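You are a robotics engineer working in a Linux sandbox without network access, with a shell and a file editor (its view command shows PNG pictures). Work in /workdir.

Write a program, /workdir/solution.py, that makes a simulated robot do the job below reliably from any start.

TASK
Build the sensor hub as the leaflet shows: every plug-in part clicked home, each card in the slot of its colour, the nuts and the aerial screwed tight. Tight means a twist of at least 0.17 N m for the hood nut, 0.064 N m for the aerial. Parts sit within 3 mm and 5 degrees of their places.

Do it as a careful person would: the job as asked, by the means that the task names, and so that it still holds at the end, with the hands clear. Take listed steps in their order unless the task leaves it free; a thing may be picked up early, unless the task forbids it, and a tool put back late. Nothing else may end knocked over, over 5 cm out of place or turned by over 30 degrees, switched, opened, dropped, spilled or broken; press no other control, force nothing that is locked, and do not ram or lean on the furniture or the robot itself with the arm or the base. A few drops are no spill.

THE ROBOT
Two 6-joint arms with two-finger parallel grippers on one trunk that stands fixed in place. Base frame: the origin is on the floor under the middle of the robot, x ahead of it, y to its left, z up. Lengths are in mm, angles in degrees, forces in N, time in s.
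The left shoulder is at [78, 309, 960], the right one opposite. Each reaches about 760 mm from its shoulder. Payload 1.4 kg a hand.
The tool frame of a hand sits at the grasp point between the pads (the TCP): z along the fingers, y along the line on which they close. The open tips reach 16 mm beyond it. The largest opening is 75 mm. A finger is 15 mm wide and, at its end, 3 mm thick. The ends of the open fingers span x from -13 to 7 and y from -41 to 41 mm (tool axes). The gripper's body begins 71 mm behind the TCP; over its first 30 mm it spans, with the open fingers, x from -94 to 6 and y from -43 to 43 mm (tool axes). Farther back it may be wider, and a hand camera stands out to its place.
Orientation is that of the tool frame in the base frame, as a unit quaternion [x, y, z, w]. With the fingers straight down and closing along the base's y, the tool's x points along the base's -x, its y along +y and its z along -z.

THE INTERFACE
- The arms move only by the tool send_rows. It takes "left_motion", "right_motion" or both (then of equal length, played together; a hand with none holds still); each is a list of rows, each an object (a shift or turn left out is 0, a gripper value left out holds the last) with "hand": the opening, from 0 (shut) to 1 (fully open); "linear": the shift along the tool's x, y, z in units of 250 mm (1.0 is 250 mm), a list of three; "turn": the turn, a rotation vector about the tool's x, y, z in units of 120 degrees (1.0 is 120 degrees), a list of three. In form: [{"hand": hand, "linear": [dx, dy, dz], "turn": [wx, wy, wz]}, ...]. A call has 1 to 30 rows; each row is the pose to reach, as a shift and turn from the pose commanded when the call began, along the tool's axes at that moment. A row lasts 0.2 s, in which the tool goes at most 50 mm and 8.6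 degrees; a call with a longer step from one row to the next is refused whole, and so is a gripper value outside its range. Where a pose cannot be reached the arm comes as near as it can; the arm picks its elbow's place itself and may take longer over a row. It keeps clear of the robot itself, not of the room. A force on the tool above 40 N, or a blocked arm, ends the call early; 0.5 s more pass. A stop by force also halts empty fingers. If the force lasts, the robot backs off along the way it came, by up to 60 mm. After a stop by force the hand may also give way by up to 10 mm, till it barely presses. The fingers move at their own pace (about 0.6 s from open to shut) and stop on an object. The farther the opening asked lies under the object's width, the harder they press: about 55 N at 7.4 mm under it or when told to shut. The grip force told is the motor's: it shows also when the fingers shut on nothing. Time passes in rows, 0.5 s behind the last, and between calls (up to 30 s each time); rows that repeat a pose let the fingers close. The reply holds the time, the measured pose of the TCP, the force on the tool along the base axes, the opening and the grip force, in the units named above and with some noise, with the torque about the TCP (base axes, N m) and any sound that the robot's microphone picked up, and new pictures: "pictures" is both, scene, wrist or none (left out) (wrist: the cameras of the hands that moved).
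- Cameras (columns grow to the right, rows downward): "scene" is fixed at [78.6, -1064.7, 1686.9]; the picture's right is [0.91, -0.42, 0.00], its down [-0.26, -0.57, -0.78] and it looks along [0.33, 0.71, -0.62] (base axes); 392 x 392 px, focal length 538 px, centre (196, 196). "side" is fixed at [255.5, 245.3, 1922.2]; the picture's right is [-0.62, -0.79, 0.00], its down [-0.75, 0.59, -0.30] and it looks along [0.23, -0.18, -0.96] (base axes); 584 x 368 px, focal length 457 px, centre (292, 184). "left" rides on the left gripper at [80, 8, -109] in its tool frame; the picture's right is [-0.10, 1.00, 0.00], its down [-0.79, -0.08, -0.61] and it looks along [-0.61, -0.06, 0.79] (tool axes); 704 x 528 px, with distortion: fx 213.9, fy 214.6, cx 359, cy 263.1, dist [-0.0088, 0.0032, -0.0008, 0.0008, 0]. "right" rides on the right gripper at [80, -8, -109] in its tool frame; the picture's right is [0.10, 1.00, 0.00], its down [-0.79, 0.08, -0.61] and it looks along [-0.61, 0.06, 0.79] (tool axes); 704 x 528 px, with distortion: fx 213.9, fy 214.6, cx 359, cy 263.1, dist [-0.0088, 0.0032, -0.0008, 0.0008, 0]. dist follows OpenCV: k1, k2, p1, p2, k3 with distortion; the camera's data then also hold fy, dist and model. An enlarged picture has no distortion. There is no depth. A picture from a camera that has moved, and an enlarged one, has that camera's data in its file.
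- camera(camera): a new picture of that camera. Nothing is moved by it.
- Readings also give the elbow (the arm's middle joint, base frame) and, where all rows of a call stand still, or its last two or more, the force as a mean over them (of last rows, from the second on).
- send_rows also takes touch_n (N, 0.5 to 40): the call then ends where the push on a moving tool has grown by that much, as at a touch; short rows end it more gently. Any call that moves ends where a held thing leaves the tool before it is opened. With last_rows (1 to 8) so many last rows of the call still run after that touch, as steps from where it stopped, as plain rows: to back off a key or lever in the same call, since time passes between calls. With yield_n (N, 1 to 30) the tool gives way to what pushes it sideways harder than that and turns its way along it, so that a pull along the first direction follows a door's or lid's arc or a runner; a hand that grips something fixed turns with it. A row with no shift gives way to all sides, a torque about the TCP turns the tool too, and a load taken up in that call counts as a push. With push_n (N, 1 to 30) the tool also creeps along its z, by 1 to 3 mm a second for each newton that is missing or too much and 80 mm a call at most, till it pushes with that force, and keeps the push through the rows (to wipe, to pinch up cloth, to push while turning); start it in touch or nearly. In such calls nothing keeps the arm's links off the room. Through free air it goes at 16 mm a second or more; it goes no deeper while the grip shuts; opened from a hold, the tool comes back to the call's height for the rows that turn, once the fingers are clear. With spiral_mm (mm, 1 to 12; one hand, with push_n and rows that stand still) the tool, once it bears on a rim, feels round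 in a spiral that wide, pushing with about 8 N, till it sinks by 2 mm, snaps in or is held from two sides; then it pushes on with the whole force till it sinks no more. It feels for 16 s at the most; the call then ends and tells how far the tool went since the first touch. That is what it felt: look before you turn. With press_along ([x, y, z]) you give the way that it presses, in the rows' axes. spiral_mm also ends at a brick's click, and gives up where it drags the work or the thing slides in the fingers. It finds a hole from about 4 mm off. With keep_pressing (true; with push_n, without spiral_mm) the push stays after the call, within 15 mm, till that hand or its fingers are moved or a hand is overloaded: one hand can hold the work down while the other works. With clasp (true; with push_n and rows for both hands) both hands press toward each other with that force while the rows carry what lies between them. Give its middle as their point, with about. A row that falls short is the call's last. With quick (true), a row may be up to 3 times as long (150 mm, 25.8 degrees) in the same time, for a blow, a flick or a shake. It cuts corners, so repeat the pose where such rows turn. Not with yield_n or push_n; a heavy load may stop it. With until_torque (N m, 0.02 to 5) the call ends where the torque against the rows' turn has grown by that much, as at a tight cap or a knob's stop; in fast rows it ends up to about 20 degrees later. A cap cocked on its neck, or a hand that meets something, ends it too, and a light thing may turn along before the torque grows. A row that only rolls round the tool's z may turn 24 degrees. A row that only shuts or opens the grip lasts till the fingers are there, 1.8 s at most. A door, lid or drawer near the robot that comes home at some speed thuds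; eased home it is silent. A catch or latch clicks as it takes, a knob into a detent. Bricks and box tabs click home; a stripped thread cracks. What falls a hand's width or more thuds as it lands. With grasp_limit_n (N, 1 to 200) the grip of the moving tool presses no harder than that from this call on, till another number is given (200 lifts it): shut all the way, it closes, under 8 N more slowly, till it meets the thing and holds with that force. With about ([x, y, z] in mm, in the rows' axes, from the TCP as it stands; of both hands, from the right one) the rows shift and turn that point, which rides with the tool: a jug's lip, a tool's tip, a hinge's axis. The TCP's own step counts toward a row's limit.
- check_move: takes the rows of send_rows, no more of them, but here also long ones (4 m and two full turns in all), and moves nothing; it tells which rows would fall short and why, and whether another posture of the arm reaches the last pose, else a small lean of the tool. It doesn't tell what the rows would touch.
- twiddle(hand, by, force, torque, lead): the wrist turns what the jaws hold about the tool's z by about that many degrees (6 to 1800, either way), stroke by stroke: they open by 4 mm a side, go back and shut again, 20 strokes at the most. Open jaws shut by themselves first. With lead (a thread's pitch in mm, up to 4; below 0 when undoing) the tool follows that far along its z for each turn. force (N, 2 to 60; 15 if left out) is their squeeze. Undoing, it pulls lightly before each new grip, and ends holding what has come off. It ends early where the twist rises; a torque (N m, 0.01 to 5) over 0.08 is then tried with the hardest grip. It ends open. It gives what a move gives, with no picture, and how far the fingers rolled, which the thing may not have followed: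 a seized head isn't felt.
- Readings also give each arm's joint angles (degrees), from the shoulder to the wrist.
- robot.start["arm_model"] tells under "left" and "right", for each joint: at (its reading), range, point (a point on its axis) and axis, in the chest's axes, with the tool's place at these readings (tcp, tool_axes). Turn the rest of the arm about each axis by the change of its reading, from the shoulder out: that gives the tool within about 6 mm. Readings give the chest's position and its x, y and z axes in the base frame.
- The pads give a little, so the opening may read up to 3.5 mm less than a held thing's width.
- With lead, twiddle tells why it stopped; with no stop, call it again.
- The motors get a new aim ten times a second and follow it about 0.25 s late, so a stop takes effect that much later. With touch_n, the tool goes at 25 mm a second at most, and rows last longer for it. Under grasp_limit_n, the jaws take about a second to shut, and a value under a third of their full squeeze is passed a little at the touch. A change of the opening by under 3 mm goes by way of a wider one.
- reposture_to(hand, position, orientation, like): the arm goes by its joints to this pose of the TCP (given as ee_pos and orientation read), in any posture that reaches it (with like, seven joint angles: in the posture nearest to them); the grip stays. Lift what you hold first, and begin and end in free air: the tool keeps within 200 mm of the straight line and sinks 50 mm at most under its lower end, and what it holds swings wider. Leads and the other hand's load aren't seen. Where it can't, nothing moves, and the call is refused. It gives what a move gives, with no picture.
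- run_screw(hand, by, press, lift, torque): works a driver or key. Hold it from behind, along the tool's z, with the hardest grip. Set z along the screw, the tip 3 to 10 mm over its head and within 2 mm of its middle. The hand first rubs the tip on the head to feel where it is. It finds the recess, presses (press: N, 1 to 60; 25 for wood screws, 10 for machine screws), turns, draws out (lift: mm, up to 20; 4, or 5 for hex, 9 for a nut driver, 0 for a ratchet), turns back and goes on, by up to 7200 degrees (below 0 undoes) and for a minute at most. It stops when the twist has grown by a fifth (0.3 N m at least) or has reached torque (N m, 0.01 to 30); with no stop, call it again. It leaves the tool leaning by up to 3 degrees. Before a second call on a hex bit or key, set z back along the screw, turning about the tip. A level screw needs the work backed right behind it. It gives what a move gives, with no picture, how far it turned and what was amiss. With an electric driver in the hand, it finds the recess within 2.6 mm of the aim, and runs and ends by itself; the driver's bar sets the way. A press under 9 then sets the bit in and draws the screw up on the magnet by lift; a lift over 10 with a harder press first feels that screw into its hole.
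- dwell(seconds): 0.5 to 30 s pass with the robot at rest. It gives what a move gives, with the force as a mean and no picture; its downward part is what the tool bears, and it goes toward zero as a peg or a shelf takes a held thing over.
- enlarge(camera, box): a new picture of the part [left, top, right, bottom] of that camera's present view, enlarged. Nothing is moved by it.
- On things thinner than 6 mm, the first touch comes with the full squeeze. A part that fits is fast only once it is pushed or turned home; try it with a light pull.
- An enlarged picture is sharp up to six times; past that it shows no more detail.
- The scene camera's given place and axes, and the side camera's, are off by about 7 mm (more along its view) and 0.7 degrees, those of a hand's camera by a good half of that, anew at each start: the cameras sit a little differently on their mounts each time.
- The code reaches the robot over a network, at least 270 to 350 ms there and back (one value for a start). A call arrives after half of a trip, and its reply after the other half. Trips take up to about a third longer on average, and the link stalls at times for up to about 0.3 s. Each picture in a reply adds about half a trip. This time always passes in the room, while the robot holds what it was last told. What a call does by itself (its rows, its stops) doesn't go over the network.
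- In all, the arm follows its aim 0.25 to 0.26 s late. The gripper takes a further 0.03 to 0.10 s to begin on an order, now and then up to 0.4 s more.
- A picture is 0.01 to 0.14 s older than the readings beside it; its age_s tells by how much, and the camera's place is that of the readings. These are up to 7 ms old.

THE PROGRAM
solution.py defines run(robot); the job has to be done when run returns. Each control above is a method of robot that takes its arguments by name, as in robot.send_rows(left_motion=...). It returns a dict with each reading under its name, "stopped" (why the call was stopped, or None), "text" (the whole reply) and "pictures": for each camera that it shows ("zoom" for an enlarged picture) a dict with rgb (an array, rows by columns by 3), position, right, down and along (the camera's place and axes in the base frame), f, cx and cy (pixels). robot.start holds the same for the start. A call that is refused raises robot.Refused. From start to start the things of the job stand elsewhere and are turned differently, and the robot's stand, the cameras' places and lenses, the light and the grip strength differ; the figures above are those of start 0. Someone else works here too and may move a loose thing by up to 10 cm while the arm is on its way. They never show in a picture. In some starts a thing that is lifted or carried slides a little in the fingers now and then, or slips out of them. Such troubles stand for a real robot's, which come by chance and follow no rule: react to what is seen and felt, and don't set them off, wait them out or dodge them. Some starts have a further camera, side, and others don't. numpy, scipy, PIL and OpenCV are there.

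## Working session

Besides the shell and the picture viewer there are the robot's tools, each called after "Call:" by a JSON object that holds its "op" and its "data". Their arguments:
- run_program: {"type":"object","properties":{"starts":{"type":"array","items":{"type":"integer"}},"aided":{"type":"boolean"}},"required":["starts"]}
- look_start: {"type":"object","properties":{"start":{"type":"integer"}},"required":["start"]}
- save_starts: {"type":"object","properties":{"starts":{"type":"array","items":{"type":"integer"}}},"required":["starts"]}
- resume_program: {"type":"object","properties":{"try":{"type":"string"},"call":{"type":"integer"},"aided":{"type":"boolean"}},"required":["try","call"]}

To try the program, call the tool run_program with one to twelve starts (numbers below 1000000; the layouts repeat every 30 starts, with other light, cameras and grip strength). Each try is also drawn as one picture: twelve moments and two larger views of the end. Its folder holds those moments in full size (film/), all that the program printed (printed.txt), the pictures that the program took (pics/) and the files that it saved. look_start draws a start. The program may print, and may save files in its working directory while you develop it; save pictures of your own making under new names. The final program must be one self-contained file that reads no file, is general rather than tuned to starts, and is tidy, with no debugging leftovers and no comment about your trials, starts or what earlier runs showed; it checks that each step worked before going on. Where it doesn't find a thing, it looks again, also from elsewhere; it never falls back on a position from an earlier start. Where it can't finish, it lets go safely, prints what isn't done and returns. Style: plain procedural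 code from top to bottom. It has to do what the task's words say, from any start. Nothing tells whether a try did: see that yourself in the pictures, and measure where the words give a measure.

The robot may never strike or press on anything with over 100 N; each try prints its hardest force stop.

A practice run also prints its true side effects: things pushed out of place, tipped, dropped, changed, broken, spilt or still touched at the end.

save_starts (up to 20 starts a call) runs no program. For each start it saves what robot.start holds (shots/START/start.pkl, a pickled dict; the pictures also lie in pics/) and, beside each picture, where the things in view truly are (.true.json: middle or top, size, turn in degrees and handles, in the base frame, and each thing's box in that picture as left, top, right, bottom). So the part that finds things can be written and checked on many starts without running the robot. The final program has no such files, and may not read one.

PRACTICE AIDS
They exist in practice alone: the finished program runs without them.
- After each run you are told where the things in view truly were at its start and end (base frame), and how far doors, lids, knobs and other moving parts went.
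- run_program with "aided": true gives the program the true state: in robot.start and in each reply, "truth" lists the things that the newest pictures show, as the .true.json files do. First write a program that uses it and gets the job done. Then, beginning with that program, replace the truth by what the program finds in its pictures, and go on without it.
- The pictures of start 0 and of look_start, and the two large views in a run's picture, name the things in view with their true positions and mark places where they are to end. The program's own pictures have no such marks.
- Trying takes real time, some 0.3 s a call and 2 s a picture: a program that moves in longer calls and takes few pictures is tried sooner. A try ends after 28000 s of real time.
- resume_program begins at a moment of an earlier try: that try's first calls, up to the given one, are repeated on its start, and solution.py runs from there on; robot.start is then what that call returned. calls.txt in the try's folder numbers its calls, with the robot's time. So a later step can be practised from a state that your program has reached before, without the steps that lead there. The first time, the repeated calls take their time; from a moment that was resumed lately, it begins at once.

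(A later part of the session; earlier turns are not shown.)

```bash
cd /workdir; for r in runs/029*; do echo $r $(cat $r/printed.txt | cut -c1-200); done; python3 tools/ev.py 029 | grep -E "NOTDONE|!|lose|<left|surveyed" | cut -c1-260
```

```text
runs/029_start300 t 2275 cpu 343 not:
runs/029_start304 t 2078 cpu 327 not:
runs/029_start309 t 2482 cpu 409 not:
runs/029_start310 t 2236 cpu 358 not:
runs/029_start314 t 2474 cpu 414 not: blue
runs/029_start318 TIME UP; done: board blue yellow red relay relay relay fuse fuse hood nut nut flex flex flex flex terminal terminal terminal
runs/029_start319 t 2715 cpu 427 not:
runs/029_start332 TIME UP; done: board blue yellow red relay relay relay fuse fuse hood nut nut flex flex flex flex
runs/029_start361 TIME UP; done: board blue red relay fuse hood nut flex terminal
runs/029_start367 2751 ['board', 'blue', 'relay', 'fuse', 'flex', 'terminal']
runs/029_start373 TIME UP; done: board red relay relay fuse
runs/029_start376 TIME UP; done: board blue relay relay fuse flex
029_start300 surveyed@68 relay:lf0 > fuse:rf0 > flex:lf0 > terminal:rf0 > terminal:lf0 > nut:lf0 > DRAG [413.2 21.2] 
  [358] t736 RELAY relay:lf28 e!377[3.3 1.5 6.5 E P  relay✓ 
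  [524] t1122 NUT nut:lf0 {tug4.4h5.8} E {rise0.7} <left@609> S 
  [623] t1341 NUT nut:lr48 > nut:rf0 {tug3.6h4.6} E {rise1.3} <left@719> S  flex✓  flex✓ 
  [838] t1830 FLEX flex:rr55 > lose(flex)@851 flex:rf0 P  terminal✓  terminal✓ 
029_start304 surveyed@52 blue:lc0 > flex:lf0 > flex:lf0 > nut:rf0 > DRAG [412.4 4.5]  board✓ 
  [436] t914 NUT nut:lr28 > nut:lf0 {tug2.8h4.7} E {rise0.4} <left@528> S 
  [542] t1146 NUT nut:rf0 {tug3.3h5.4} E {rise0.2} <left@620> S  flex✓  flex✓  flex✓ 
  [690] t1494 FLEX flex:rr20 > lose(flex)@703 flex:rf28 e!723[-1.9 -1.7 3.5 > flex:lf10 <reach@741> P  terminal✓  terminal✓ 
  [832] t1806 AERIAL aerial:rf0 {tug3.5h6.4} e!857[-0.5 0.6 7.1 {tug3.8h7.2} e!867[-0.6 -0.3 7.4 {tug5.4h6.4} e!878[-0.5 -0.8 7. {tug1.4h7.6} e!892[-0.2 -0. 7.2 0. {tug2.7h7.7} e!904[-0.5 0.4 7.5 {tug3.2h2.0} E <tq@917> {rise0.8} <left@958> S
029_start309 surveyed@50 yellow:rg42 > relay:lf0 > fuse:lf0 > flex:lf0 > flex:lf0 > DRAG [421.9 179.1] flex:rr66 > lose(flex)@161 
  [165] t306 BOARD board:lr59 > lose(board)@179 board:lf28 > board:lf12 E 
  [225] t447 BLUE blue:lc36(w0.0/13.3)!236 blue:lc52 lose(blue)@238!239 blue:lc20(w0.0/32.4)!251 blue:lc20 lose(blue)@253!255 blue:lc52 > blue:rg43 H E P 
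  [680] t1422 NUT nut:lr48 > nut:lf4 {tug2.7h5.3} E <tq@722> {rise1.1} <tq@785> <left@804> S  flex✓  flex✓  flex✓ 
  [872] t1834 FLEX flex:rf36 lose(flex)@876!877 flex:lf43 e!897[-1.4 4.5 6.8 e!907[-1.8 6. 6.7 e!915[-1.8 5.9 6.9 e!925[5.8 6.2 7.2 e!935[-1.2 6.4 6.8 e!945[2.5 6.4 6.7 > flex:lf28 E p!974 E P 
  [989] t2114 TERMINAL terminal:rf20 e!1009[-2.6 0.9 6.9 P  terminal✓ 
029_start310 surveyed@50 relay:rf0 lose(relay)@52!54 relay:rf0 > relay:rf0 > fuse:rf10 > fuse:lf0 > terminal:rf0 > nut:rf0 > DRAG [417.8 -14.5] 
  [232] t453 BLUE blue:lr57 > lose(blue)@246 blue:lg1 H E P  yellow✓ 
  [467] t973 HOOD hood:rf20 <left@480> lose(hood)@480 lineup!482 hood:rf36 E 
  [520] t1087 NUT nut:rr28 > nut:lf0 {tug3.3h4.4} E {rise0.3} <left@617> S 
  [637] t1348 NUT nut:rf0 {tug1.7h4.5} E {rise0.5} <left@715> S 
  [731] t1554 FLEX flex:rf48 e!753[1.4 0.3 5.8 e!761[0.7 2.6 6. P 
  [802] t1742 FLEX flex:rr43 > lose(flex)@816 flex:rf28 P 
  [838] t1819 FLEX flex:rr52 > lose(flex)@852 flex:rf10 > flex:rf0 P  terminal✓  terminal✓  terminal✓ 
  [946] t2063 AERIAL aerial:rf0 {tug3.8h2.1} E <tq@975> {rise0.6} <left@1015> S
029_start314 surveyed@61 yellow:lg1 > relay:lf0 > fuse:lf0 > flex:rf0 lose(flex)@113!114 flex:rf0 > flex:rf0 > flex:rf0 > terminal:rf20 > terminal:lf0 > terminal:lf0 > nut:rr0 > DRAG [424.3 26.8] 
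  [248] t475 BOARD fuse:lf0 > board:lc59 > lose(board)@278 board:lf1 E 
  [311] t624 BLUE blue:lf50 lose(blue)@314!316 blue:lf60 lose(blue)@321!323 blue:lf60 lose(blue)@328!330 blue:lf60 lose(blue)@335!337 blue:lf60 lose(blue)@342!344 blue:lf48 lose(blue)@352!352 blue:lf60 lose(blue)@357!359 blue:lf60 lose(blue)@364!366 blue:lf60 
  [577] t1209 HOOD hood:rf36 e!611[-0.4 3.2 12.3 E 
  [819] t1742 FLEX flex:rf20 e!837[-0.3 -0.3 6. P  flex✓  flex✓ 
  [886] t1922 FLEX flex:rr57 lose(flex)@888!890 flex:rr57 > lose(flex)@901 flex:rf38 > flex:rf0 P  terminal✓  terminal✓  terminal✓ 
  [1008] t2201 AERIAL aerial:rf4 {tug4.3h8.1} e!1033[-0.8 0.3 8.3 0. {tug3.9h2.7} E <tq@1047> {rise0.6} <tq@1066> <tq@1083> <tq@1101> S
029_start318 surveyed@51 relay:lf0 > flex:rf0 > flex:rf10 > flex:lf0 > nut:lf0 > DRAG [420.9 3.5] 
  [150] t287 BOARD board:lr57 > lose(board)@163 board:lf27 E 
  [194] t392 BLUE blue:lg10!199 blue:lf45 lose(blue)@201!203 blue:lg9 H E P 
  [255] t518 YELLOW yellow:lf6 lineup!272 > lose(yellow)@282 yellow:lg21!292 yellow:lg20 H e!328[0.4 0.9 14.6 e!338[0.2 0.6 14.8 e!347[-0.3 2.3 15.6 e!358[1.7 1.3 15.2 e!365[-0.1 0.6 14.9 e!376[-0.5 0.9 15.2 > lose(yellow)@385 yellow:lg20 H E P 
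  [434] t892 RED red:lc0!442 red:lc0 > red:lg2 H e!492[-1.5 -0.5 19.4 E P  relay✓  relay✓ 
  [550] t1134 RELAY relay:lf20 e!570[3.6 0. 8.3 E P 
  [618] t1284 FUSE fuse:lr48 > lose(fuse)@632 fuse:lf10 P  hood✓ 
  [779] t1635 NUT nut:rr52 lose(nut)@785!785 nut:rr52 lose(nut)@793!793 nut:rr52 > nut:rf0 {tug3.3h5.7} E {rise0.8} <left@890> S 
  [975] t2072 FLEX flex:lf0 > flex:rf28 e!1014[-0.9 -4.6 5.6 > flex:rf10 P 
  [1171] t2532 TERMINAL terminal:rr59 > lose(terminal)@1184 terminal:rf0 E P 
029_start319 surveyed@58 relay:rf10 > fuse:rf0 > flex:lf0 > flex:rf0 > terminal:rf10 > nut:lf0 > nut:rr20 > DRAG [461. -39.6] 
  [192] t374 BOARD board:lf43 > flex:rf0 > nut:rf0 > board:rf44 > board:rf29 > board:rf8 e!297[1.5 -1.2 3.4 E 
  [496] t1044 RELAY relay:lf36 e!516[3.3 0.4 5.3 -0. E P 
  [530] t1129 FUSE fuse:rf0 lose(fuse)@533!535 fuse:rf20 P 
  [556] t1188 FUSE fuse:rr59 > lose(fuse)@568 fuse:rf0 P 
  [589] t1263 HOOD terminal:rf0 > hood:rr66 > lose(hood)@625 hood:rf44 > hood:rf28 E 
  [773] t1664 NUT nut:rf4 {tug3.6h5.6} E {rise0.4} <tq@815> <tq@855> <tq@878> <left@895> S 
  [912] t1960 FLEX flex:lf0 e!932[2.8 -5.2 4.6 E P  flex✓ 
  [1116] t2472 AERIAL aerial:rf8 lose(aerial)@1118!1120 aerial:rc52 > aerial:rf8 {tug3.4h7.7} e!1167[-1.9 1.7 7.6 {tug4.0h1.3} E {rise0.6} <tq@1208> S
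029_start332 surveyed@51 relay:rf10 lose(relay)@53!55 relay:rf20 > flex:rf0 lose(flex)@77!78 flex:rf0 lose(flex)@83!84 flex:rf0 > flex:rf0 > flex:lf0 > terminal:rf0 > terminal:rf0 > lose(terminal)@160 nut:lf0 > DRAG [416. -12.9]  board✓ 
  [231] t484 BLUE blue:lg11!236 blue:lc10 > blue:lg10 H E P 
  [477] t1017 HOOD hood:rf62 <left@493> lose(hood)@493 lineup!495 hood:rf36 E 
  [534] t1144 NUT nut:lf0 {tug3.6h5.3} E {rise0.1} <left@612> S 
  [627] t1354 NUT nut:rr48 > nut:rf0 {tug3.7h5.4} E {rise1.0} <tq@707> <left@736> S 
  [752] t1622 FLEX flex:lf0 E p!779 e!788[4.2 -6.1 3.2 E p!806 > flex:rf28 E <reach@842> P 
  [845] t1832 FLEX flex:lf0 e!862[-2.7 2.9 3.6 e!871[-0. 3.8 6. e!881[1.1 -6.2 3. e!891[0.6 -0.5 7. e!899[-0.1 3.8 7.4 e!908[2.1 -7.1 3.6 > flex:rf0 P 
  [970] t2153 FLEX flex:lf0 > flex:lf0 e!1002[-2.1 0.3 4.6 e!1011[-1.1 1.4 4.8 e!1019[-1.9 0.2 4.5 e!1028[-1.2 1.4 5.5 e!1036[-3.1 0.4 6.2 e!1044[-1.9 2.4 7.1 > flex:lf0 e!1070[-2.8 -0.9 5.7 e!1081[0.3 3.6 4.9 e!1090[-1.8 -0.3 6.4 e!1099[-2.7 3.4 5.6 e!1107[-2
029_start361 surveyed@51 fuse:lf0 > fuse:lf0 > terminal:lf0 > nut:rf0 > DRAG [423.6 94.]  board✓ 
  [163] t306 BLUE blue:lg0 H {DROP blue [453. 184. 847.]} lose(blue)@192 blue:lg13!212 blue:lg8 > blue:rg1 H e!267[1.4 0.8 15.5 0. > lose(blue)@278 blue:rg10 H E P 
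  [333] t661 RED red:lg1 H {DROP red [432. 115. 849.]} lose(red)@360 red:lc48 lose(red)@389 lose(flex)@390!394 red:lg18 lose(red)@401!403 red:lc43!405 red:lc36 > red:rg2 H E P 
  [458] t939 RELAY relay:rf10 {DROP relay [448.  14. 838.]} lose(relay)@472 relay:lf32 lose(relay)@488!490 relay:lc10 lose(relay)@492!494 relay:lf28 E P 
  [516] t1090 RELAY relay:lf10 {DROP relay [446.  11. 838.]} lose(relay)@528 relay:rf46 lose(relay)@549!551 relay:lc36 lose(relay)@554!556 relay:lf20 lose(relay)@558!560 relay:lc20!562 relay:lc36!564 relay:lc10!566 relay:lc10 lose(relay)@568!571 relay:rc24 > r
  [600] t1355 FUSE fuse:lf0 {DROP fuse [402.  -1. 837.]} lose(fuse)@618 relay:lc20!632 relay:lc10!634 relay:lc20 > lose(relay)@649 fuse:lc62 lose(fuse)@659!659 fuse:lf0 e!677[-5.4 -1.4 20.8 P 
  [687] t1561 HOOD hood:rf36 {DROP hood [ 488. -134.  835.]} lose(hood)@704 hood:rf36 lineup!752 > fuse:rf34 lose(fuse)@769!770 hood:lf43 E 
  [805] t1810 NUT nut:lf0 lose(nut)@808!809 nut:lf0 {DROP nut [462. 228. 886.]} lose(nut)@828 nut:rf0 > nut:lf0 {tug2.0h5.9} E {rise1.1} <tq@906> <left@942> S 
  [960] t2150 FLEX flex:rf0 > flex:lf0 {DROP flex [396. 167. 898.]} <thud@991> lose(flex)@993 <reach@998> <reach@1000> flex:rf0 > flex:lf28 > flex:lf10 E P 
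  [1065] t2398 TERMINAL terminal:lf0 {DROP terminal [384.  15. 886.]} <thud@1075> lose(terminal)@1077 terminal:rf0 P 
  [1097] t2468 AERIAL aerial:rf1 > aerial:lf4 {DROP aerial [431.  13. 927.]} lose(aerial)@1125 lose(aerial)@1209
029_start367 surveyed@50 flex:rf0 > terminal:lf0 > DRAG [432.5 24.3] 
  [186] t356 BLUE blue:rg0 H {DROP blue [447. 137. 849.]} lose(blue)@213 blue:lc0(w0.0/11.5)!230 blue:lc20 lose(blue)@232!234 blue:lc10(w0.4/10.0)!242 blue:lc0 > blue:rg11 H E P 
  [295] t591 RED red:lc20(w0.1/32.9)!304 red:lc20 lose(red)@306!308 red:lc20 > red:lg1 H {DROP red [465.  64. 848.]} lose(red)@349 red:lr28 lose(red)@382!384 **NOTDONE** 
  [459] t918 RELAY relay:rf0 {DROP relay [455. -89. 791.]} > lose(relay)@480 relay:lf0 > relay:rf20 E P 
  [529] t1088 RELAY relay:lf0 > relay:rf10 {DROP relay [464. -34. 815.]} lose(relay)@559 relay:lc20 lose(relay)@573!576 relay:lc52 lose(relay)@578!580 relay:lc20 lose(relay)@582!584 relay:lc20 > relay:lf38!606 relay:lc35 lose(relay)@608!610 relay:lf38!622 rela
  [640] t1411 FUSE fuse:lf20 {DROP fuse [441. -57. 835.]} lose(fuse)@652 red:lr20 lose(red)@660!662 fuse:rf43 > lose(fuse)@679 fuse:lc62 lose(fuse)@689!691 fuse:lf29 P 
  [716] t1611 HOOD hood:rf28 e!748[-2.1 1.6 11.2 0 e!759[-2.8 0.8 11.8 0 e!770[-1.9 1.7 10.6 e!781[-1.6 2.2 10.2 e!792[-1.5 2.3 9. e!799[-1.1 2.3 8.1 > hood:rf28 e!842[-2.8 0.4 7.1 e!853[-2.3 0.7 5.1 e!864[-2.6 0.8 11.4 e!875[-1.4 -0.5 5.8 e!886[-1.8 0.7 4.8 e
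  [1194] t2434 NUT **NOTDONE** 
  [1194] t2434 FLEX flex:rf28 {DROP flex [395. 112. 894.]} <thud@1203> lose(flex)@1205 flex:lf28 > flex:lf0 E P 
  [1276] t2646 TERMINAL terminal:lf10 {DROP terminal [424. -23. 885.]} <thud@1286> lose(terminal)@1288 terminal:rf0 P 
  [1316] t2751 AERIAL **NOTDONE**
029_start373 surveyed@51 red:lg1!56 red:lc0 > relay:lf28 > relay:rf10 > fuse:rf0 > nut:rf0 > nut:rf0 lose(nut)@136!137 nut:rf0 > DRAG [413.2 -20.] 
  [250] t512 BLUE blue:lf26!258 blue:lc0(w0.0/32.4)!268 blue:lc20(w0.0/32.3)!277 blue:lc0 > blue:lg1 H {DROP blue [452.  75. 846.]} lose(blue)@318 
  [320] t647 BOARD board:rf10 lose(board)@322!325 blue:rc10 lose(blue)@334!334 blue:rc10!345 blue:rc10!347 blue:rc10!349 blue:rc10 <send_rows stopped in row 12 (right han@356> <send_rows stopped in row 17 (right han@358>!360 blue:rc10 lose(blue)@362!364 board:
  [475] t1031 RED red:lg1 H {DROP red [449.  -4. 847.]} lose(red)@499 red:rr28(w0.0/34.6)!519 red:lr20 lose(red)@522!523 red:lr20(w0.0/24.6)!538 red:lr28 lose(red)@540!542 red:lc20!544 red:rc36 lose(red)@550!550 red:lc20 > red:lg1 H e!606[-4.1 6.9 21.3 e!617[-
  [953] t2040 RELAY relay:rf0 {DROP relay [ 467. -111.  849.]} lose(relay)@967 relay:rf17 lose(relay)@978!980 relay:rf20 E P 
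  [1002] t2173 RELAY relay:rf28 {DROP relay [470. -78. 842.]} lose(relay)@1014 relay:lf28 lineup!1034 > relay:lf28 e!1067[6.1 5.2 21.7 e!1077[-6.1 7.4 8.2 E P 
  [1090] t2393 FUSE fuse:rf0 {DROP fuse [402. -94. 836.]} lose(fuse)@1104 fuse:lf55 > lose(fuse)@1126 fuse:rf43 lose(fuse)@1139!1141 fuse:rc55 > fuse:rf0 P 
  [1177] t2670 HOOD hood:rf52 {DROP hood [ 451. -546.  837.]} lose(hood)@1195
029_start376 surveyed@50 relay:lf0 > flex:rf0 > DRAG [413.4 39.3]  board✓ 
  [130] t270 BLUE blue:lg3 H {DROP blue [431. 148. 858.]} lose(blue)@156 blue:lf22 E P 
  [189] t386 RED red:lc0 > red:lg1 H {DROP red [412.  59. 849.]} lose(red)@230 **NOTDONE** 
  [304] t620 RELAY relay:rf0 {DROP relay [464. -58. 840.]} lose(relay)@317 red:lc0 > relay:lf28 e!364[14.9 11.4 33.9  e!374[14.4 13.8 32.7 e!382[21.6 11.6 23.2 e!391[-0.2 21.2 23.8 e!400[11.6 4.4 17.1 > relay:lf28 e!436[14.5 -5.2 8.4 e!446[10.3 3.2 11.7 e!455[
  [579] t1277 RELAY relay:rf21 lose(relay)@586!588 relay:rc36 > relay:rf0 {DROP relay [436. -46. 835.]} lose(relay)@617 relay:lc43!633 relay:lc35 lose(relay)@635!638 relay:lf20 E P 
  [661] t1494 FUSE fuse:lf10 {DROP fuse [407. -55. 822.]} lose(fuse)@673 fuse:lf20 e!698[-14.9 -2.2 -0. e!707[-13.1 11.5 -1.2 P 
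  [716] t1625 HOOD hood:rf28 {DROP hood [ 535. -230.  838.]} lose(hood)@733 nut:rr28 > hood:rc0 lose(hood)@761!762 fuse:rc0 > hood:rf20 e!809[2. -7. 23.3 e!817[1.5 -9.3 22.6 e!825[3.7 -8.2 20.8 e!833[1.6 -7. 18.8 e!842[-0.9 -7.9 17. e!850[-1.2 -9.1 15.1 > hood
  [1129] t2552 NUT **NOTDONE** 
  [1129] t2552 FLEX flex:lf28 {DROP flex [388.  92. 894.]} <thud@1140> lose(flex)@1142 flex:rf28 e!1164[-4.9 -2.6 4.2 E P 
  [1179] t2677 TERMINAL terminal:rf0 {DROP terminal [413. -20. 885.]} lose(terminal)@1192 terminal:rf20
```

```bash
cd /workdir; ls; wc -l src/*.py; cat dev/t14.py; cat m.sh
```

```text
__pycache__
ana
b.sh
bgmock.sh
dev
m.sh
mk.sh
pics
runs
shots
solution.py
src
start0
tools
v
    91 src/a_geo.py
    50 src/b_arm.py
   155 src/c_models.py
   177 src/d_vision.py
   145 src/e_state.py
   161 src/f_move.py
    64 src/g_look.py
   147 src/h_plan.py
   383 src/i_find.py
   270 src/j_grasps.py
   278 src/k_handle.py
   124 src/l_drag.py
   308 src/m_build.py
    30 src/n_main.py
  2383 total
def dropping():
    global line_up
    inner, rng, todo = line_up, np.random.default_rng(start_no()), ['blue', 'red', 'relay', 'relay', 'fuse', 'hood', 'nut', 'flex', 'terminal', 'aerial']
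    seen = set()
    def line_up(hand, job, tool):
        thing, k = ARMS[hand]['held'], job['kind']
        if k not in todo or id(job) in seen: return inner(hand, job, tool)
        todo.remove(k); seen.add(id(job))
        if k == 'hood':
            rests = [grounded(k, turn(a, 0, 0)) for a in (-64, 64)]
            spots, _, costs = spots_for(thing, rests); tools = raised(spots, 35) @ inv(own_pose(thing)); costs = costs + reach_cost(hand, tools)
            if not costs.min() < np.inf: return inner(hand, job, tool)
            goal = tools[np.argmin(costs)]
        else:
            goal = shift(*rng.uniform(-25, 25, 2), 0) @ tool(110 if k in ('flex', 'terminal') else 60)
            if k in ('flex', 'terminal'): goal = shift(rng.uniform(0, 45), 0, 0) @ goal
        travel(hand, goal); log('NOTE DROP', k, place_of(thing).round())
        grip(hand, 75); slide(hand, raised(tool_pose(hand), 50)); grip(hand, 0); holding(hand)
        return []
def main(robot):
    n = start_no(); DBG['cap'] = 2750
    begin(robot); log(os.getcwd()); prepare(); checkpoint('survey')
    attempt(place_chassis); checkpoint('placed')
    if n >= 360:
        dropping()
        for i in (0, 1, 3, 4, 5, 7, 9, 10, 13, 17, 19):
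            attempt(do_job, JOBS[i]); checkpoint(f'j{i:02d}')
        return print(round(now()), [j['kind'] for j in JOBS if j['done']])
    do_jobs()
#!/bin/bash
cd /workdir; cat src/[a-y]_*.py dev/dbg.py "$@" > solution.py; python3 -m py_compile solution.py; date
```

```bash
cd /workdir; export OMP_NUM_THREADS=1 OPENBLAS_NUM_THREADS=1; cat src/k_handle.py src/l_drag.py
```

```text
# ---------------------------------------------------------------- picking up and putting down

def holding(hand):
    """Whether the fingers still have their thing between them. If not, it counts as lost."""
    arm = ARMS[hand]
    if arm['held'] is not None and arm['width'] < min(3, arm['gripped'] / 2):
        lose(arm['held'])
    return arm['held'] is not None


def see_held(picture, thing, least=0.5):
    """Corrects the pose of a held thing by a picture. A good view also finds it after it has slid in the fingers."""
    if register(picture, thing, least, 20):
        return True
    big, before = thing['kind'] in BIG, WORLD['spread'].copy()
    if big or picture['hand'] == thing['hand']:
        slid = np.kron(np.eye(2), inv(own_pose(thing))[:3, :3]) * ((3, 0.5, 3, 0.5, 4, 0.5) if big else (4, 0.5, 4, 1, 8, 1))
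        WORLD['spread'][np.ix_(thing['slots'], thing['slots'])] += slid @ slid.T
        if register(picture, thing, least + 0.17, 40):
            return True
    WORLD['spread'] = before
    return False


def turn_aside(thing, hold, width):
    """Closing askew, the fingers turn a thing till it is as wide as they stand. Gives the grasp that has come of that."""
    pose, block = pose_of(thing), block_of(HOLDS[thing['kind']], pose_of(thing))
    for angle in sorted(range(-60, 61, 3), key=abs):
        spin = shift(*block.mean(0)) @ turn(0, 0, angle) @ shift(*-block.mean(0))
        if np.ptp(apply(spin, block) @ (pose @ hold['pose'])[:3, 1]) < width + 3:
            set_pose(thing, spin @ pose, np.zeros(6))
            return hold if abs(angle) < 8 else {**hold, 'pose': inv(spin @ pose) @ pose @ hold['pose'], 'width': width}
    return hold


def close_on(hand, thing, hold):
    """Shuts the fingers on a thing. Tells whether they stopped at its width."""
    grip(hand, 0)
    width = ARMS[hand]['width']
    if not (width > (1.5 if thing['kind'] == 'flex' else 5) if hold['use'] == 'rough' else abs(width + 1 - hold['width']) < 3.5):
        return False
    if hold['use'] == 'rough' and thing['kind'] in BIG:
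        hold = turn_aside(thing, hold, width)
    off = twist(inv(tool_pose(hand)) @ pose_of(thing) @ hold['pose']) * (1, 0, 1, 0, 1, 0)
    set_pose(thing, tool_pose(hand) @ from_twist(off) @ inv(hold['pose']), np.zeros(6), hand)
    slack = np.kron(np.eye(2), hold['pose'][:3, :3]) * (1, 0.4, 1, 0.7, 1.5, 0.7) * (2 if thing['kind'] in CARDS else 1)
    lever = np.eye(6)
    lever[:3, 3:] = np.cross(apply(hold['pose'], vec(0, 0, 12)), np.radians(np.eye(3))).T
    WORLD['spread'][np.ix_(thing['slots'], thing['slots'])] = lever @ slack @ slack.T @ lever.T
    ARMS[hand].update(held=thing, gripped=width, hold=hold)
    return True


def let_go(hand):
    """Opens the fingers as far as there is room, and lifts them off the thing."""
    arm, thing = ARMS[hand], ARMS[hand]['held']
    width, cloud = max(arm['gripped'], arm['hold']['width']), obstacles()
    spare = next((spare for spare in (14, 10, 7) if clearance(gripper(min(75, width + spare)), tool_pose(hand), cloud) > 0.5), 4)
    set_pose(thing, pose_of(thing), (2, 2, 2, 2, 2, 3))
    arm['held'] = None
    play({hand: [resting(hand)] * 3}, width + spare)
    slide(hand, raised(tool_pose(hand), 45))


def feel_bench(hand, pose):
    """If there is room, goes on from a pose till the open fingers touch the bench, which tells how high the tool truly is."""
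    tips = np.array([(x, side * ARMS[hand]['width'] / 2, 16) for x in (-7, 6) for side in (-1, 1)])
    points = apply(pose, tips)
    lowest, drop = np.argmin(points[:, 2]), points[:, 2].min() - TABLE
    if drop > 16 or not WORLD['bench'][cells_of(points)].all() or clearance(gripper(ARMS[hand]['width']), raised(pose, -drop), obstacles(), 3) < 2:
        return False
    if bear(hand, raised(pose, -drop - 5), points[lowest], 0.5):
        tip, rates = linearised(lambda: tool_pose(hand) @ shift(*tips[lowest]), SLOTS[hand])
        correct(tip[2:3, :3] @ rates[:3], vec(TABLE - 0.7 - tip[2, 3]), np.full((1, 1), 0.8 ** 2), 12)
    return True


def pick(hand, thing, hold):
    """Takes a thing with a grasp, unless it turns out to lie differently. Tells whether it is in the hand."""
    def tool(height):
        return raised(pose_of(thing) @ hold['pose'], height)
    planned, edgewise, hemmed = tool(0), hold['use'] == 'give', hemmed_in(thing)
    travel(hand, tool(55), hold['opening'])
    if not confirm(hand, thing):
        discover(hand)
        return False
    if norm(twist(inv(planned) @ tool(0)) * (1, 1, 1, 2, 2, 2)) > 30:
        return False
    settle(hand, tool(20), 3, 2)
    if not (observe(hand, thing) or confirm(hand, thing)) or (edgewise and hemmed_in(thing) and not hemmed):
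        return False
    thing['failed'].append((hand, hold['pose']))
    if not edgewise:
        feel_bench(hand, tool(0))
    settle(hand, tool(4 * edgewise), 1.5, 3)
    if edgewise and (hemmed or not feel_bench(hand, tool(0))):
        bear(hand, tool(-1), tool(0)[:3, 3], 0.5)
    sideways, height, _ = miss_of(hand, tool(0), tool(0)[:3, 3])
    if max(sideways, height) < 5.5 and not close_on(hand, thing, hold):
        grip(hand, hold['opening'])
        loosen(thing, looseness(thing['kind'], pose_of(thing)))
    slide(hand, raised(tool_pose(hand), 40))
    if holding(hand):
        thing['failed'].pop()
    return ARMS[hand]['held'] is not None


def put_down(hand, spot):
    """Sets the held thing down on the bench in a pose, and looks where it stands then."""
    thing, rough = ARMS[hand]['held'], ARMS[hand]['hold']['use'] == 'rough'

    def tool(height):
        return raised(spot @ inv(own_pose(thing)), height)
    travel(hand, tool(30))
    if holding(hand):
        if not rough:
            see_held(snap(hand, corners_of(thing), 15), thing)
        settle(hand, tool(8), 3, 1)
        bear(hand, tool(-2), spot[:3, 3], 0.5)
    if holding(hand):
        let_go(hand)
        thing['failed'] = []
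        set_pose(thing, upright(*place_of(thing)[:2], 0, yaw_of(pose_of(thing) @ inv(spot))) @ shift(*-apply(spot, MIDDLES[thing['kind']])[:2], 0)
                 @ spot, looseness(thing['kind'], spot))
        if rough and thing['kind'] not in SCREWED:
            lose(thing)
        if not (thing['found'] and confirm(hand, thing)):
            discover(hand)


def meeting_place(giver, takers):
    """Where in the air the other hand can best take the held card, and with which of the grasps (with their costs)."""
    taker, held, side = OTHER[giver], inv(own_pose(ARMS[giver]['held'])), SIDE[giver]
    turns = np.array([pointing(side * yaw, tilt) @ turn(0, 0, roll) for yaw in (-30, 0, 30, 60, 90)
                      for tilt in range(0, 91, 15) for roll in range(-120, 121, 20)])
    tools = np.concatenate([shift(x, side * y, 940) @ turns for x in (340, 400, 460) for y in (0, 80)])
    options, cloud = [], obstacles()
    for cost, hold in takers:
        giving = tools @ inv(hold['pose']) @ held
        apart = side * ((giving - tools) @ vec(-40, 0, -166, 1))[:, 1]
        costs = (cost + meeting_cost(held, hold) + reach_cost(giver, giving) + reach_cost(taker, tools) + reach_cost(taker, tools @ shift(0, 0, -50))
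                 + np.maximum(0, 200 - apart) / 60 + (tools[:, 2, 2] + giving[:, 2, 2] + 2) ** 2)
        options += [(costs[i], giving[i], tools[i], hold) for i in np.argsort(costs)[:12] if costs[i] < np.inf]
    for _, giving, taking, hold in sorted(options, key=first):
        if (min(clearance(gripper(75), pose, cloud) for pose in (giving, taking)) >= 20
                and clearance(WRIST, taking, arm_points(giver, joints_for(giver, giving))) > 10):
            return giving, hold
    return None, None


def hand_over(giver, job):
    """Passes a card that is held by its edges to the other hand, which takes its grip block."""
    taker, card, holds = OTHER[giver], ARMS[giver]['held'], fitting_grasps(job['kind'])
    see_held(snap(giver, corners_of(card), 15), card)
    costs = fitting_costs(job, holds)[HANDS.index(taker)]
    giving, hold = meeting_place(giver, [(costs[i], holds[i]) for i in np.argsort(costs)[:8] if costs[i] < np.inf])
    if giving is None:
        return False

    def tool(back):
        return pose_of(card) @ hold['pose'] @ shift(0, 0, -back)
    travel(giver, giving)
    if holding(giver):
        see_held(snap(giver, corners_of(card), 15), card)
        travel(taker, tool(60), hold['width'] + 16, alone=False)
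    for back in (22, 0):
        if not holding(giver):
            return False
        see_held(snap(taker, corners_of(card), 25), card, 0.42)
        settle(taker, tool(back), 3 if back else 1.2, 3)
    if not close_on(taker, card, hold):
        grip(taker, hold['width'] + 16)
        slide(taker, tool_pose(taker) @ shift(0, 0, -60))
        return False
    ARMS[giver]['held'] = None
    grip(giver, 75)
    slide(giver, tool_pose(giver) @ shift(0, 0, -70))
    return holding(taker)


def set_aside(hand):
    """Puts whatever the hand holds down on a free spot."""
    if holding(hand):
        thing, cloud = ARMS[hand]['held'], obstacles()
        rests = resting_poses(thing['kind'])[:3 if thing['kind'] in CARDS else 5] + [grounded('board', pose_of(thing))] * (thing is the('board'))
        spots, numbers, costs = spots_for(thing, rests)
        tools = spots @ inv(own_pose(thing))
        costs += reach_cost(hand, tools) + 10 * (tools[:, 2, 2] + 1) + 5 * ((numbers == 0) == (thing['kind'] in CARDS))
        for i in np.argsort(costs)[:600]:
            if costs[i] < np.inf and crowding(ARMS[hand]['width'] + 12, raised(tools[i], 2), cloud) < np.inf:
                return put_down(hand, spots[i])
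        if len(spots):
            put_down(hand, spots[np.argmin(costs)])


def lying_in(outlines, thing):
    """The loose things, besides one, that lie in or beside an area."""
    near = distance_from(footprints(outlines)) < MARGIN
    return [other for other in known(thing, the('chassis')) if not other['home'] and (near & footprints([corners_of(other)])).any()]


def shift_to(spot, hand, thing, hold):
    """Moves a thing to a spot on the bench. A large one first gets room made for it."""
    if thing['kind'] in BIG:
        clear_area([apply(spot, CORNERS[thing['kind']])], thing)
    if thing['found'] and not lying_in([apply(spot, CORNERS[thing['kind']])], thing) and pick(hand, thing, hold):
        if ARMS[hand]['hold'] is hold:
            put_down(hand, spot)
        set_aside(hand)


def move_away(in_the_way):
    """Moves parts to where they can be taken for their jobs later, until in_the_way() names none that can be moved."""
    for _ in range(24):
        look_for_lost()
        for thing in sorted(in_the_way(), key=lambda thing: (len(thing['failed']), thing['kind'] not in BIG)):
            jobs = [job for job in JOBS if job['kind'] == thing['kind']]
            cost, hand, hold, spot = plan(thing, min(jobs, key=lambda job: abs(place_of(thing)[1] / 5 + job['pose'][0, 3])), must_move=True)
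            if np.isfinite(cost):
                shift_to(spot, hand, thing, hold)
                break
        else:
            break


def clear_area(outlines, owner):
    """Moves the parts out of an area that a thing needs."""
    kept = WORLD['kept']
    WORLD['kept'] = kept + [points + MARGIN * unit(points - points.mean(0)) for points in outlines]
    move_away(lambda: lying_in(outlines, owner))
    WORLD['kept'] = kept


def make_way(thing):
    """Moves the parts that lie beside a thing, or between it and the nearer arm. Tells whether any was moved."""
    way = min(((shoulder(hand)[:3, 3] - place_of(thing)) * (1, 1, 0) for hand in HANDS), key=norm)
    lane = [apply(upright(*place_of(thing), np.degrees(np.arctan2(way[1], way[0]))), box((-25, 160), (-30, 30), (0, 1), 'table')['points'])]
    before = len(lying_in(lane, thing))
    clear_area(lane, thing)
    return len(lying_in(lane, thing)) < before


def out_of_reach():
    """The small parts that will be hard to take when their turn has come."""
    def cost(thing):
        cloud = hub_points(next(job for job in JOBS[::-1] if job['kind'] == thing['kind']))
        return picking_costs(thing, carrying_grasps(thing['kind'], pose_of(thing), 15), cloud).min()
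    return [thing for thing in known() if thing['kind'] not in BIG + ('aerial',) and len(thing['failed']) < 3 and cost(thing) > 8]


def on_hub():
    """The small parts that lie loose on the hub."""
    return [thing for thing in lying_in([corners_of(the('chassis'))], None) if perched(thing['kind'], pose_of(thing)) and len(thing['failed']) < 6]


def fetch(job):
    """Gets a part for a job into a hand, held so that it can go into its place. Gives that hand, or None."""
    for _ in range(10):
        move_away(lambda: [thing for thing in on_hub() if thing['kind'] != job['kind']])
        if not search(job['kind']):
            return None
        loose = [thing for thing in known() if thing['kind'] == job['kind'] and not thing['home']]
        fallen = [thing for thing in on_hub() if thing['kind'] == job['kind']]
        cost, hand, hold, spot, thing = min(((*plan(thing, job), thing) for thing in fallen or loose), key=first)
        if np.isinf(cost):
            if not make_way(thing):
                lose(thing)
        elif spot is not None:
            shift_to(spot, hand, thing, hold)
        elif pick(hand, thing, hold):
            if hold['use'] == 'fit':
                return hand
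            if hand_over(hand, job):
                return OTHER[hand]
            set_aside(hand)
    return None


# ---------------------------------------------------------------- drawing the chassis into reach

SOLE = np.array([(x, y, 0.0) for x in (-150, 150) for y in (-80, 80)])
LIFT = 62
LEAD = vec(40, 40, 0, 0, 0, 15)


def hub_cost(x, y, yaw):
    """How badly the hands reach the screws, and the sockets from the front, with the chassis at a place."""
    hub = upright(x, y, TABLE, yaw)
    screws = apply(hub, np.array([on_chassis(job)[:3, 3] for job in JOBS if job['kind'] in SCREWED]))
    reach = np.min([np.linalg.norm((screws - shoulder(hand)[:3, 3])[:, :2], axis=1) for hand in HANDS], 0)
    return ((np.maximum(0, reach - 435) / 28) ** 2).sum() + (wrap(yaw + 90) / 15) ** 2 + (y / 110) ** 2 + (max(0, 410 - x) / 30) ** 2


def way_between(*stops):
    """Poses of the chassis, a short step apart, through stops (x, y, yaw)."""
    places = [place for a, b in zip(stops, stops[1:]) for place in np.linspace(a, b, int(norm((b - a) * (1, 1, 2.5)) / 15) + 2)[1:]]
    return [upright(x, y, TABLE, yaw) for x, y, yaw in places]


def swept(way):
    return [apply(pose, SOLE) for pose in way]


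def chassis_way():
    """The best way for the chassis to a place where all work on it is in reach, with few parts to clear from it."""
    pose = pose_of(the('chassis'))
    start = vec(*pose[:2, 3], yaw_of(pose))
    fixed = ~WORLD['bench'] & ~footprints([apply(pose, SOLE)])
    outlines = [(8 if thing['kind'] in RAISED else 4 if thing['kind'] == 'hood' else 0.3,
                 np.nonzero(distance_from(footprints([corners_of(thing)])) < MARGIN + 2)) for thing in known(the('chassis'))]

    def trouble(way):
        area = footprints(swept(way))
        return (area & fixed).sum() / 12 + sum(price for price, cells in outlines if area[cells].any())
    goals = sorted((hub_cost(*goal), goal) for goal in itertools.product(range(380, 541, 8), range(-200, 201, 20), range(-130, -49, 10)))
    goals = sorted((cost + trouble([upright(x, y, TABLE, yaw)]), cost, (x, y, yaw)) for cost, (x, y, yaw) in goals[:1500])
    best = hub_cost(*start) - 1.5, []
    for least, cost, (x, y, yaw) in goals[:60]:
        for angle in [angle for angle in wrap(yaw - start[2]) + vec(-360, 0, 360) if abs(angle) < 230 and least < best[0]]:
            goal = vec(x, y, start[2] + angle)
            for early in ((1, 1, 1), (1, 0, 0), (0, 1, 0), (1, 1, 0), (1, 0, 1), (0, 0, 1)):
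                way = way_between(start, np.where(early, goal, start), goal)
                best = min(best, (cost + trouble(way) + len(way) / 25, way), key=first)
    return best[1]


def post_holds(way):
    """For each hand a grasp on one of the chassis's posts, and how many steps of the way both can follow."""
    cloud, way = obstacles(the('chassis')), np.array([pose_of(the('chassis'))] + way)
    way = way[np.maximum.accumulate([abs(yaw_of(inv(way[0]) @ pose)) for pose in way]) < 55]
    holds = {post: [(pinch(*post, PLATE + 35, heading, tilt), tilt) for heading in range(0, 360, 15) for tilt in range(0, 49, 8)] for post in POSTS}
    costs = {(hand, post): np.array([np.maximum.accumulate(np.maximum(reach_cost(hand, way @ hold), reach_cost(hand, raised(way @ hold, LIFT))))
                                     + (tilt / 30) ** 2 for hold, tilt in holds[post]]) for hand in HANDS for post in POSTS}
    for steps in sorted({len(way) - 1, *range(2, len(way) - 1, 2)} - {0}, reverse=True):
        stops, options = way[[0, steps // 2, steps]], []
        for hand, post in zip(HANDS, sorted(POSTS, key=lambda post: -apply(stops[1], vec(*post, 0))[1])):
            ranked = [(costs[hand, post][i, steps], holds[post][i][0]) for i in np.argsort(costs[hand, post][:, steps])]
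            options.append([(cost, hold) for cost, hold in ranked[:40] if cost < np.inf
                            and min(clearance(gripper(40), pose @ hold, cloud, 4) for pose in stops) > 3])
        for (_, left), (_, right) in sorted(itertools.product(*options), key=lambda pair: pair[0][0] + pair[1][0])[:300]:
            if all(arm_gap('left', joints_for('left', raised(pose @ left, a)), joints_for('right', raised(pose @ right, b))) > 40
                   for a, b in ((0, 0), (0, LIFT), (LIFT, LIFT)) for pose in stops):
                return {'left': left, 'right': right}, steps
    return None, 0


def drag(way):
    """Takes the chassis by its posts and slides it along as much of the way as one grasp allows."""
    chassis = the('chassis')
    holds, steps = post_holds(way)
    if steps < 1:
        return
    for hand in HANDS:
        park(hand)
    for hand in HANDS:
        planned, blocking = pose_of(chassis), len(lying_in(swept(way[:steps]), chassis))
        travel(hand, raised(planned @ holds[hand], LIFT), 40, alone=False)
        discover(hand)
        if not (observe(hand, chassis) or confirm(hand, chassis)):
            return
        if norm(twist(inv(planned) @ pose_of(chassis))) > 20 or len(lying_in(swept(way[:steps]), chassis)) > blocking:
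            return
    for hand in HANDS:
        settle(hand, pose_of(chassis) @ holds[hand], 2.5, 3)
    call('send_rows', left_motion=[{'hand': 0}], right_motion=[{'hand': 0}])
    holds = {hand: inv(pose_of(chassis)) @ tool_pose(hand) for hand in HANDS}

    def dragged():
        ends = [(tool_pose(hand)[:2, 3] @ (1, 1j), holds[hand][:2, 3] @ (1, 1j)) for hand in HANDS]
        spin = (ends[0][0] - ends[1][0]) / (ends[0][1] - ends[1][1])
        middle = (ends[0][0] + ends[1][0] - spin / abs(spin) * (ends[0][1] + ends[1][1])) / 2
        return upright(middle.real, middle.imag, TABLE, np.degrees(np.angle(spin)))
    if all(ARMS[hand]['width'] > 5 for hand in HANDS):
        lead, parts = np.eye(4), np.array_split(np.array(way[:steps]), 1 + steps // 5)
        for part in parts + [parts[-1][-1:]] * 3:
            if not play({hand: paced(hand, [aim_of(hand)] + [limited(joints_for(hand, pose @ lead @ holds[hand])) for pose in part], 10) for hand in HANDS}):
                break
            if norm(twist(inv(dragged()) @ way[steps - 1]) * (1, 1, 1, 2, 2, 2)) < 6:
                break
            lead = from_twist(np.clip(twist(lead) + 0.8 * twist(inv(dragged()) @ part[-1]), -LEAD, LEAD))
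        play({hand: paced(hand, [aim_of(hand), ARMS[hand]['q']], 10) for hand in HANDS})
        set_pose(chassis, dragged(), (8, 8, 0.3, 0.1, 0.1, 4))
    call('send_rows', left_motion=[{'hand': 0.55}], right_motion=[{'hand': 0.55}])
    play({hand: leading(hand, line(hand, raised(tool_pose(hand), LIFT)), 25) for hand in HANDS})
    for hand in HANDS:
        observe(hand, chassis)


def place_chassis():
    for _ in range(9):
        way = chassis_way() if search('chassis') else []
        if not way:
            break
        WORLD['goal'] = way[-1]
        clear_area(swept(way), the('chassis'))
        drag(way)
    WORLD.pop('goal', None)
    move_away(out_of_reach)
    if any([make_way(thing) for thing in out_of_reach()]):
        move_away(out_of_reach)
```

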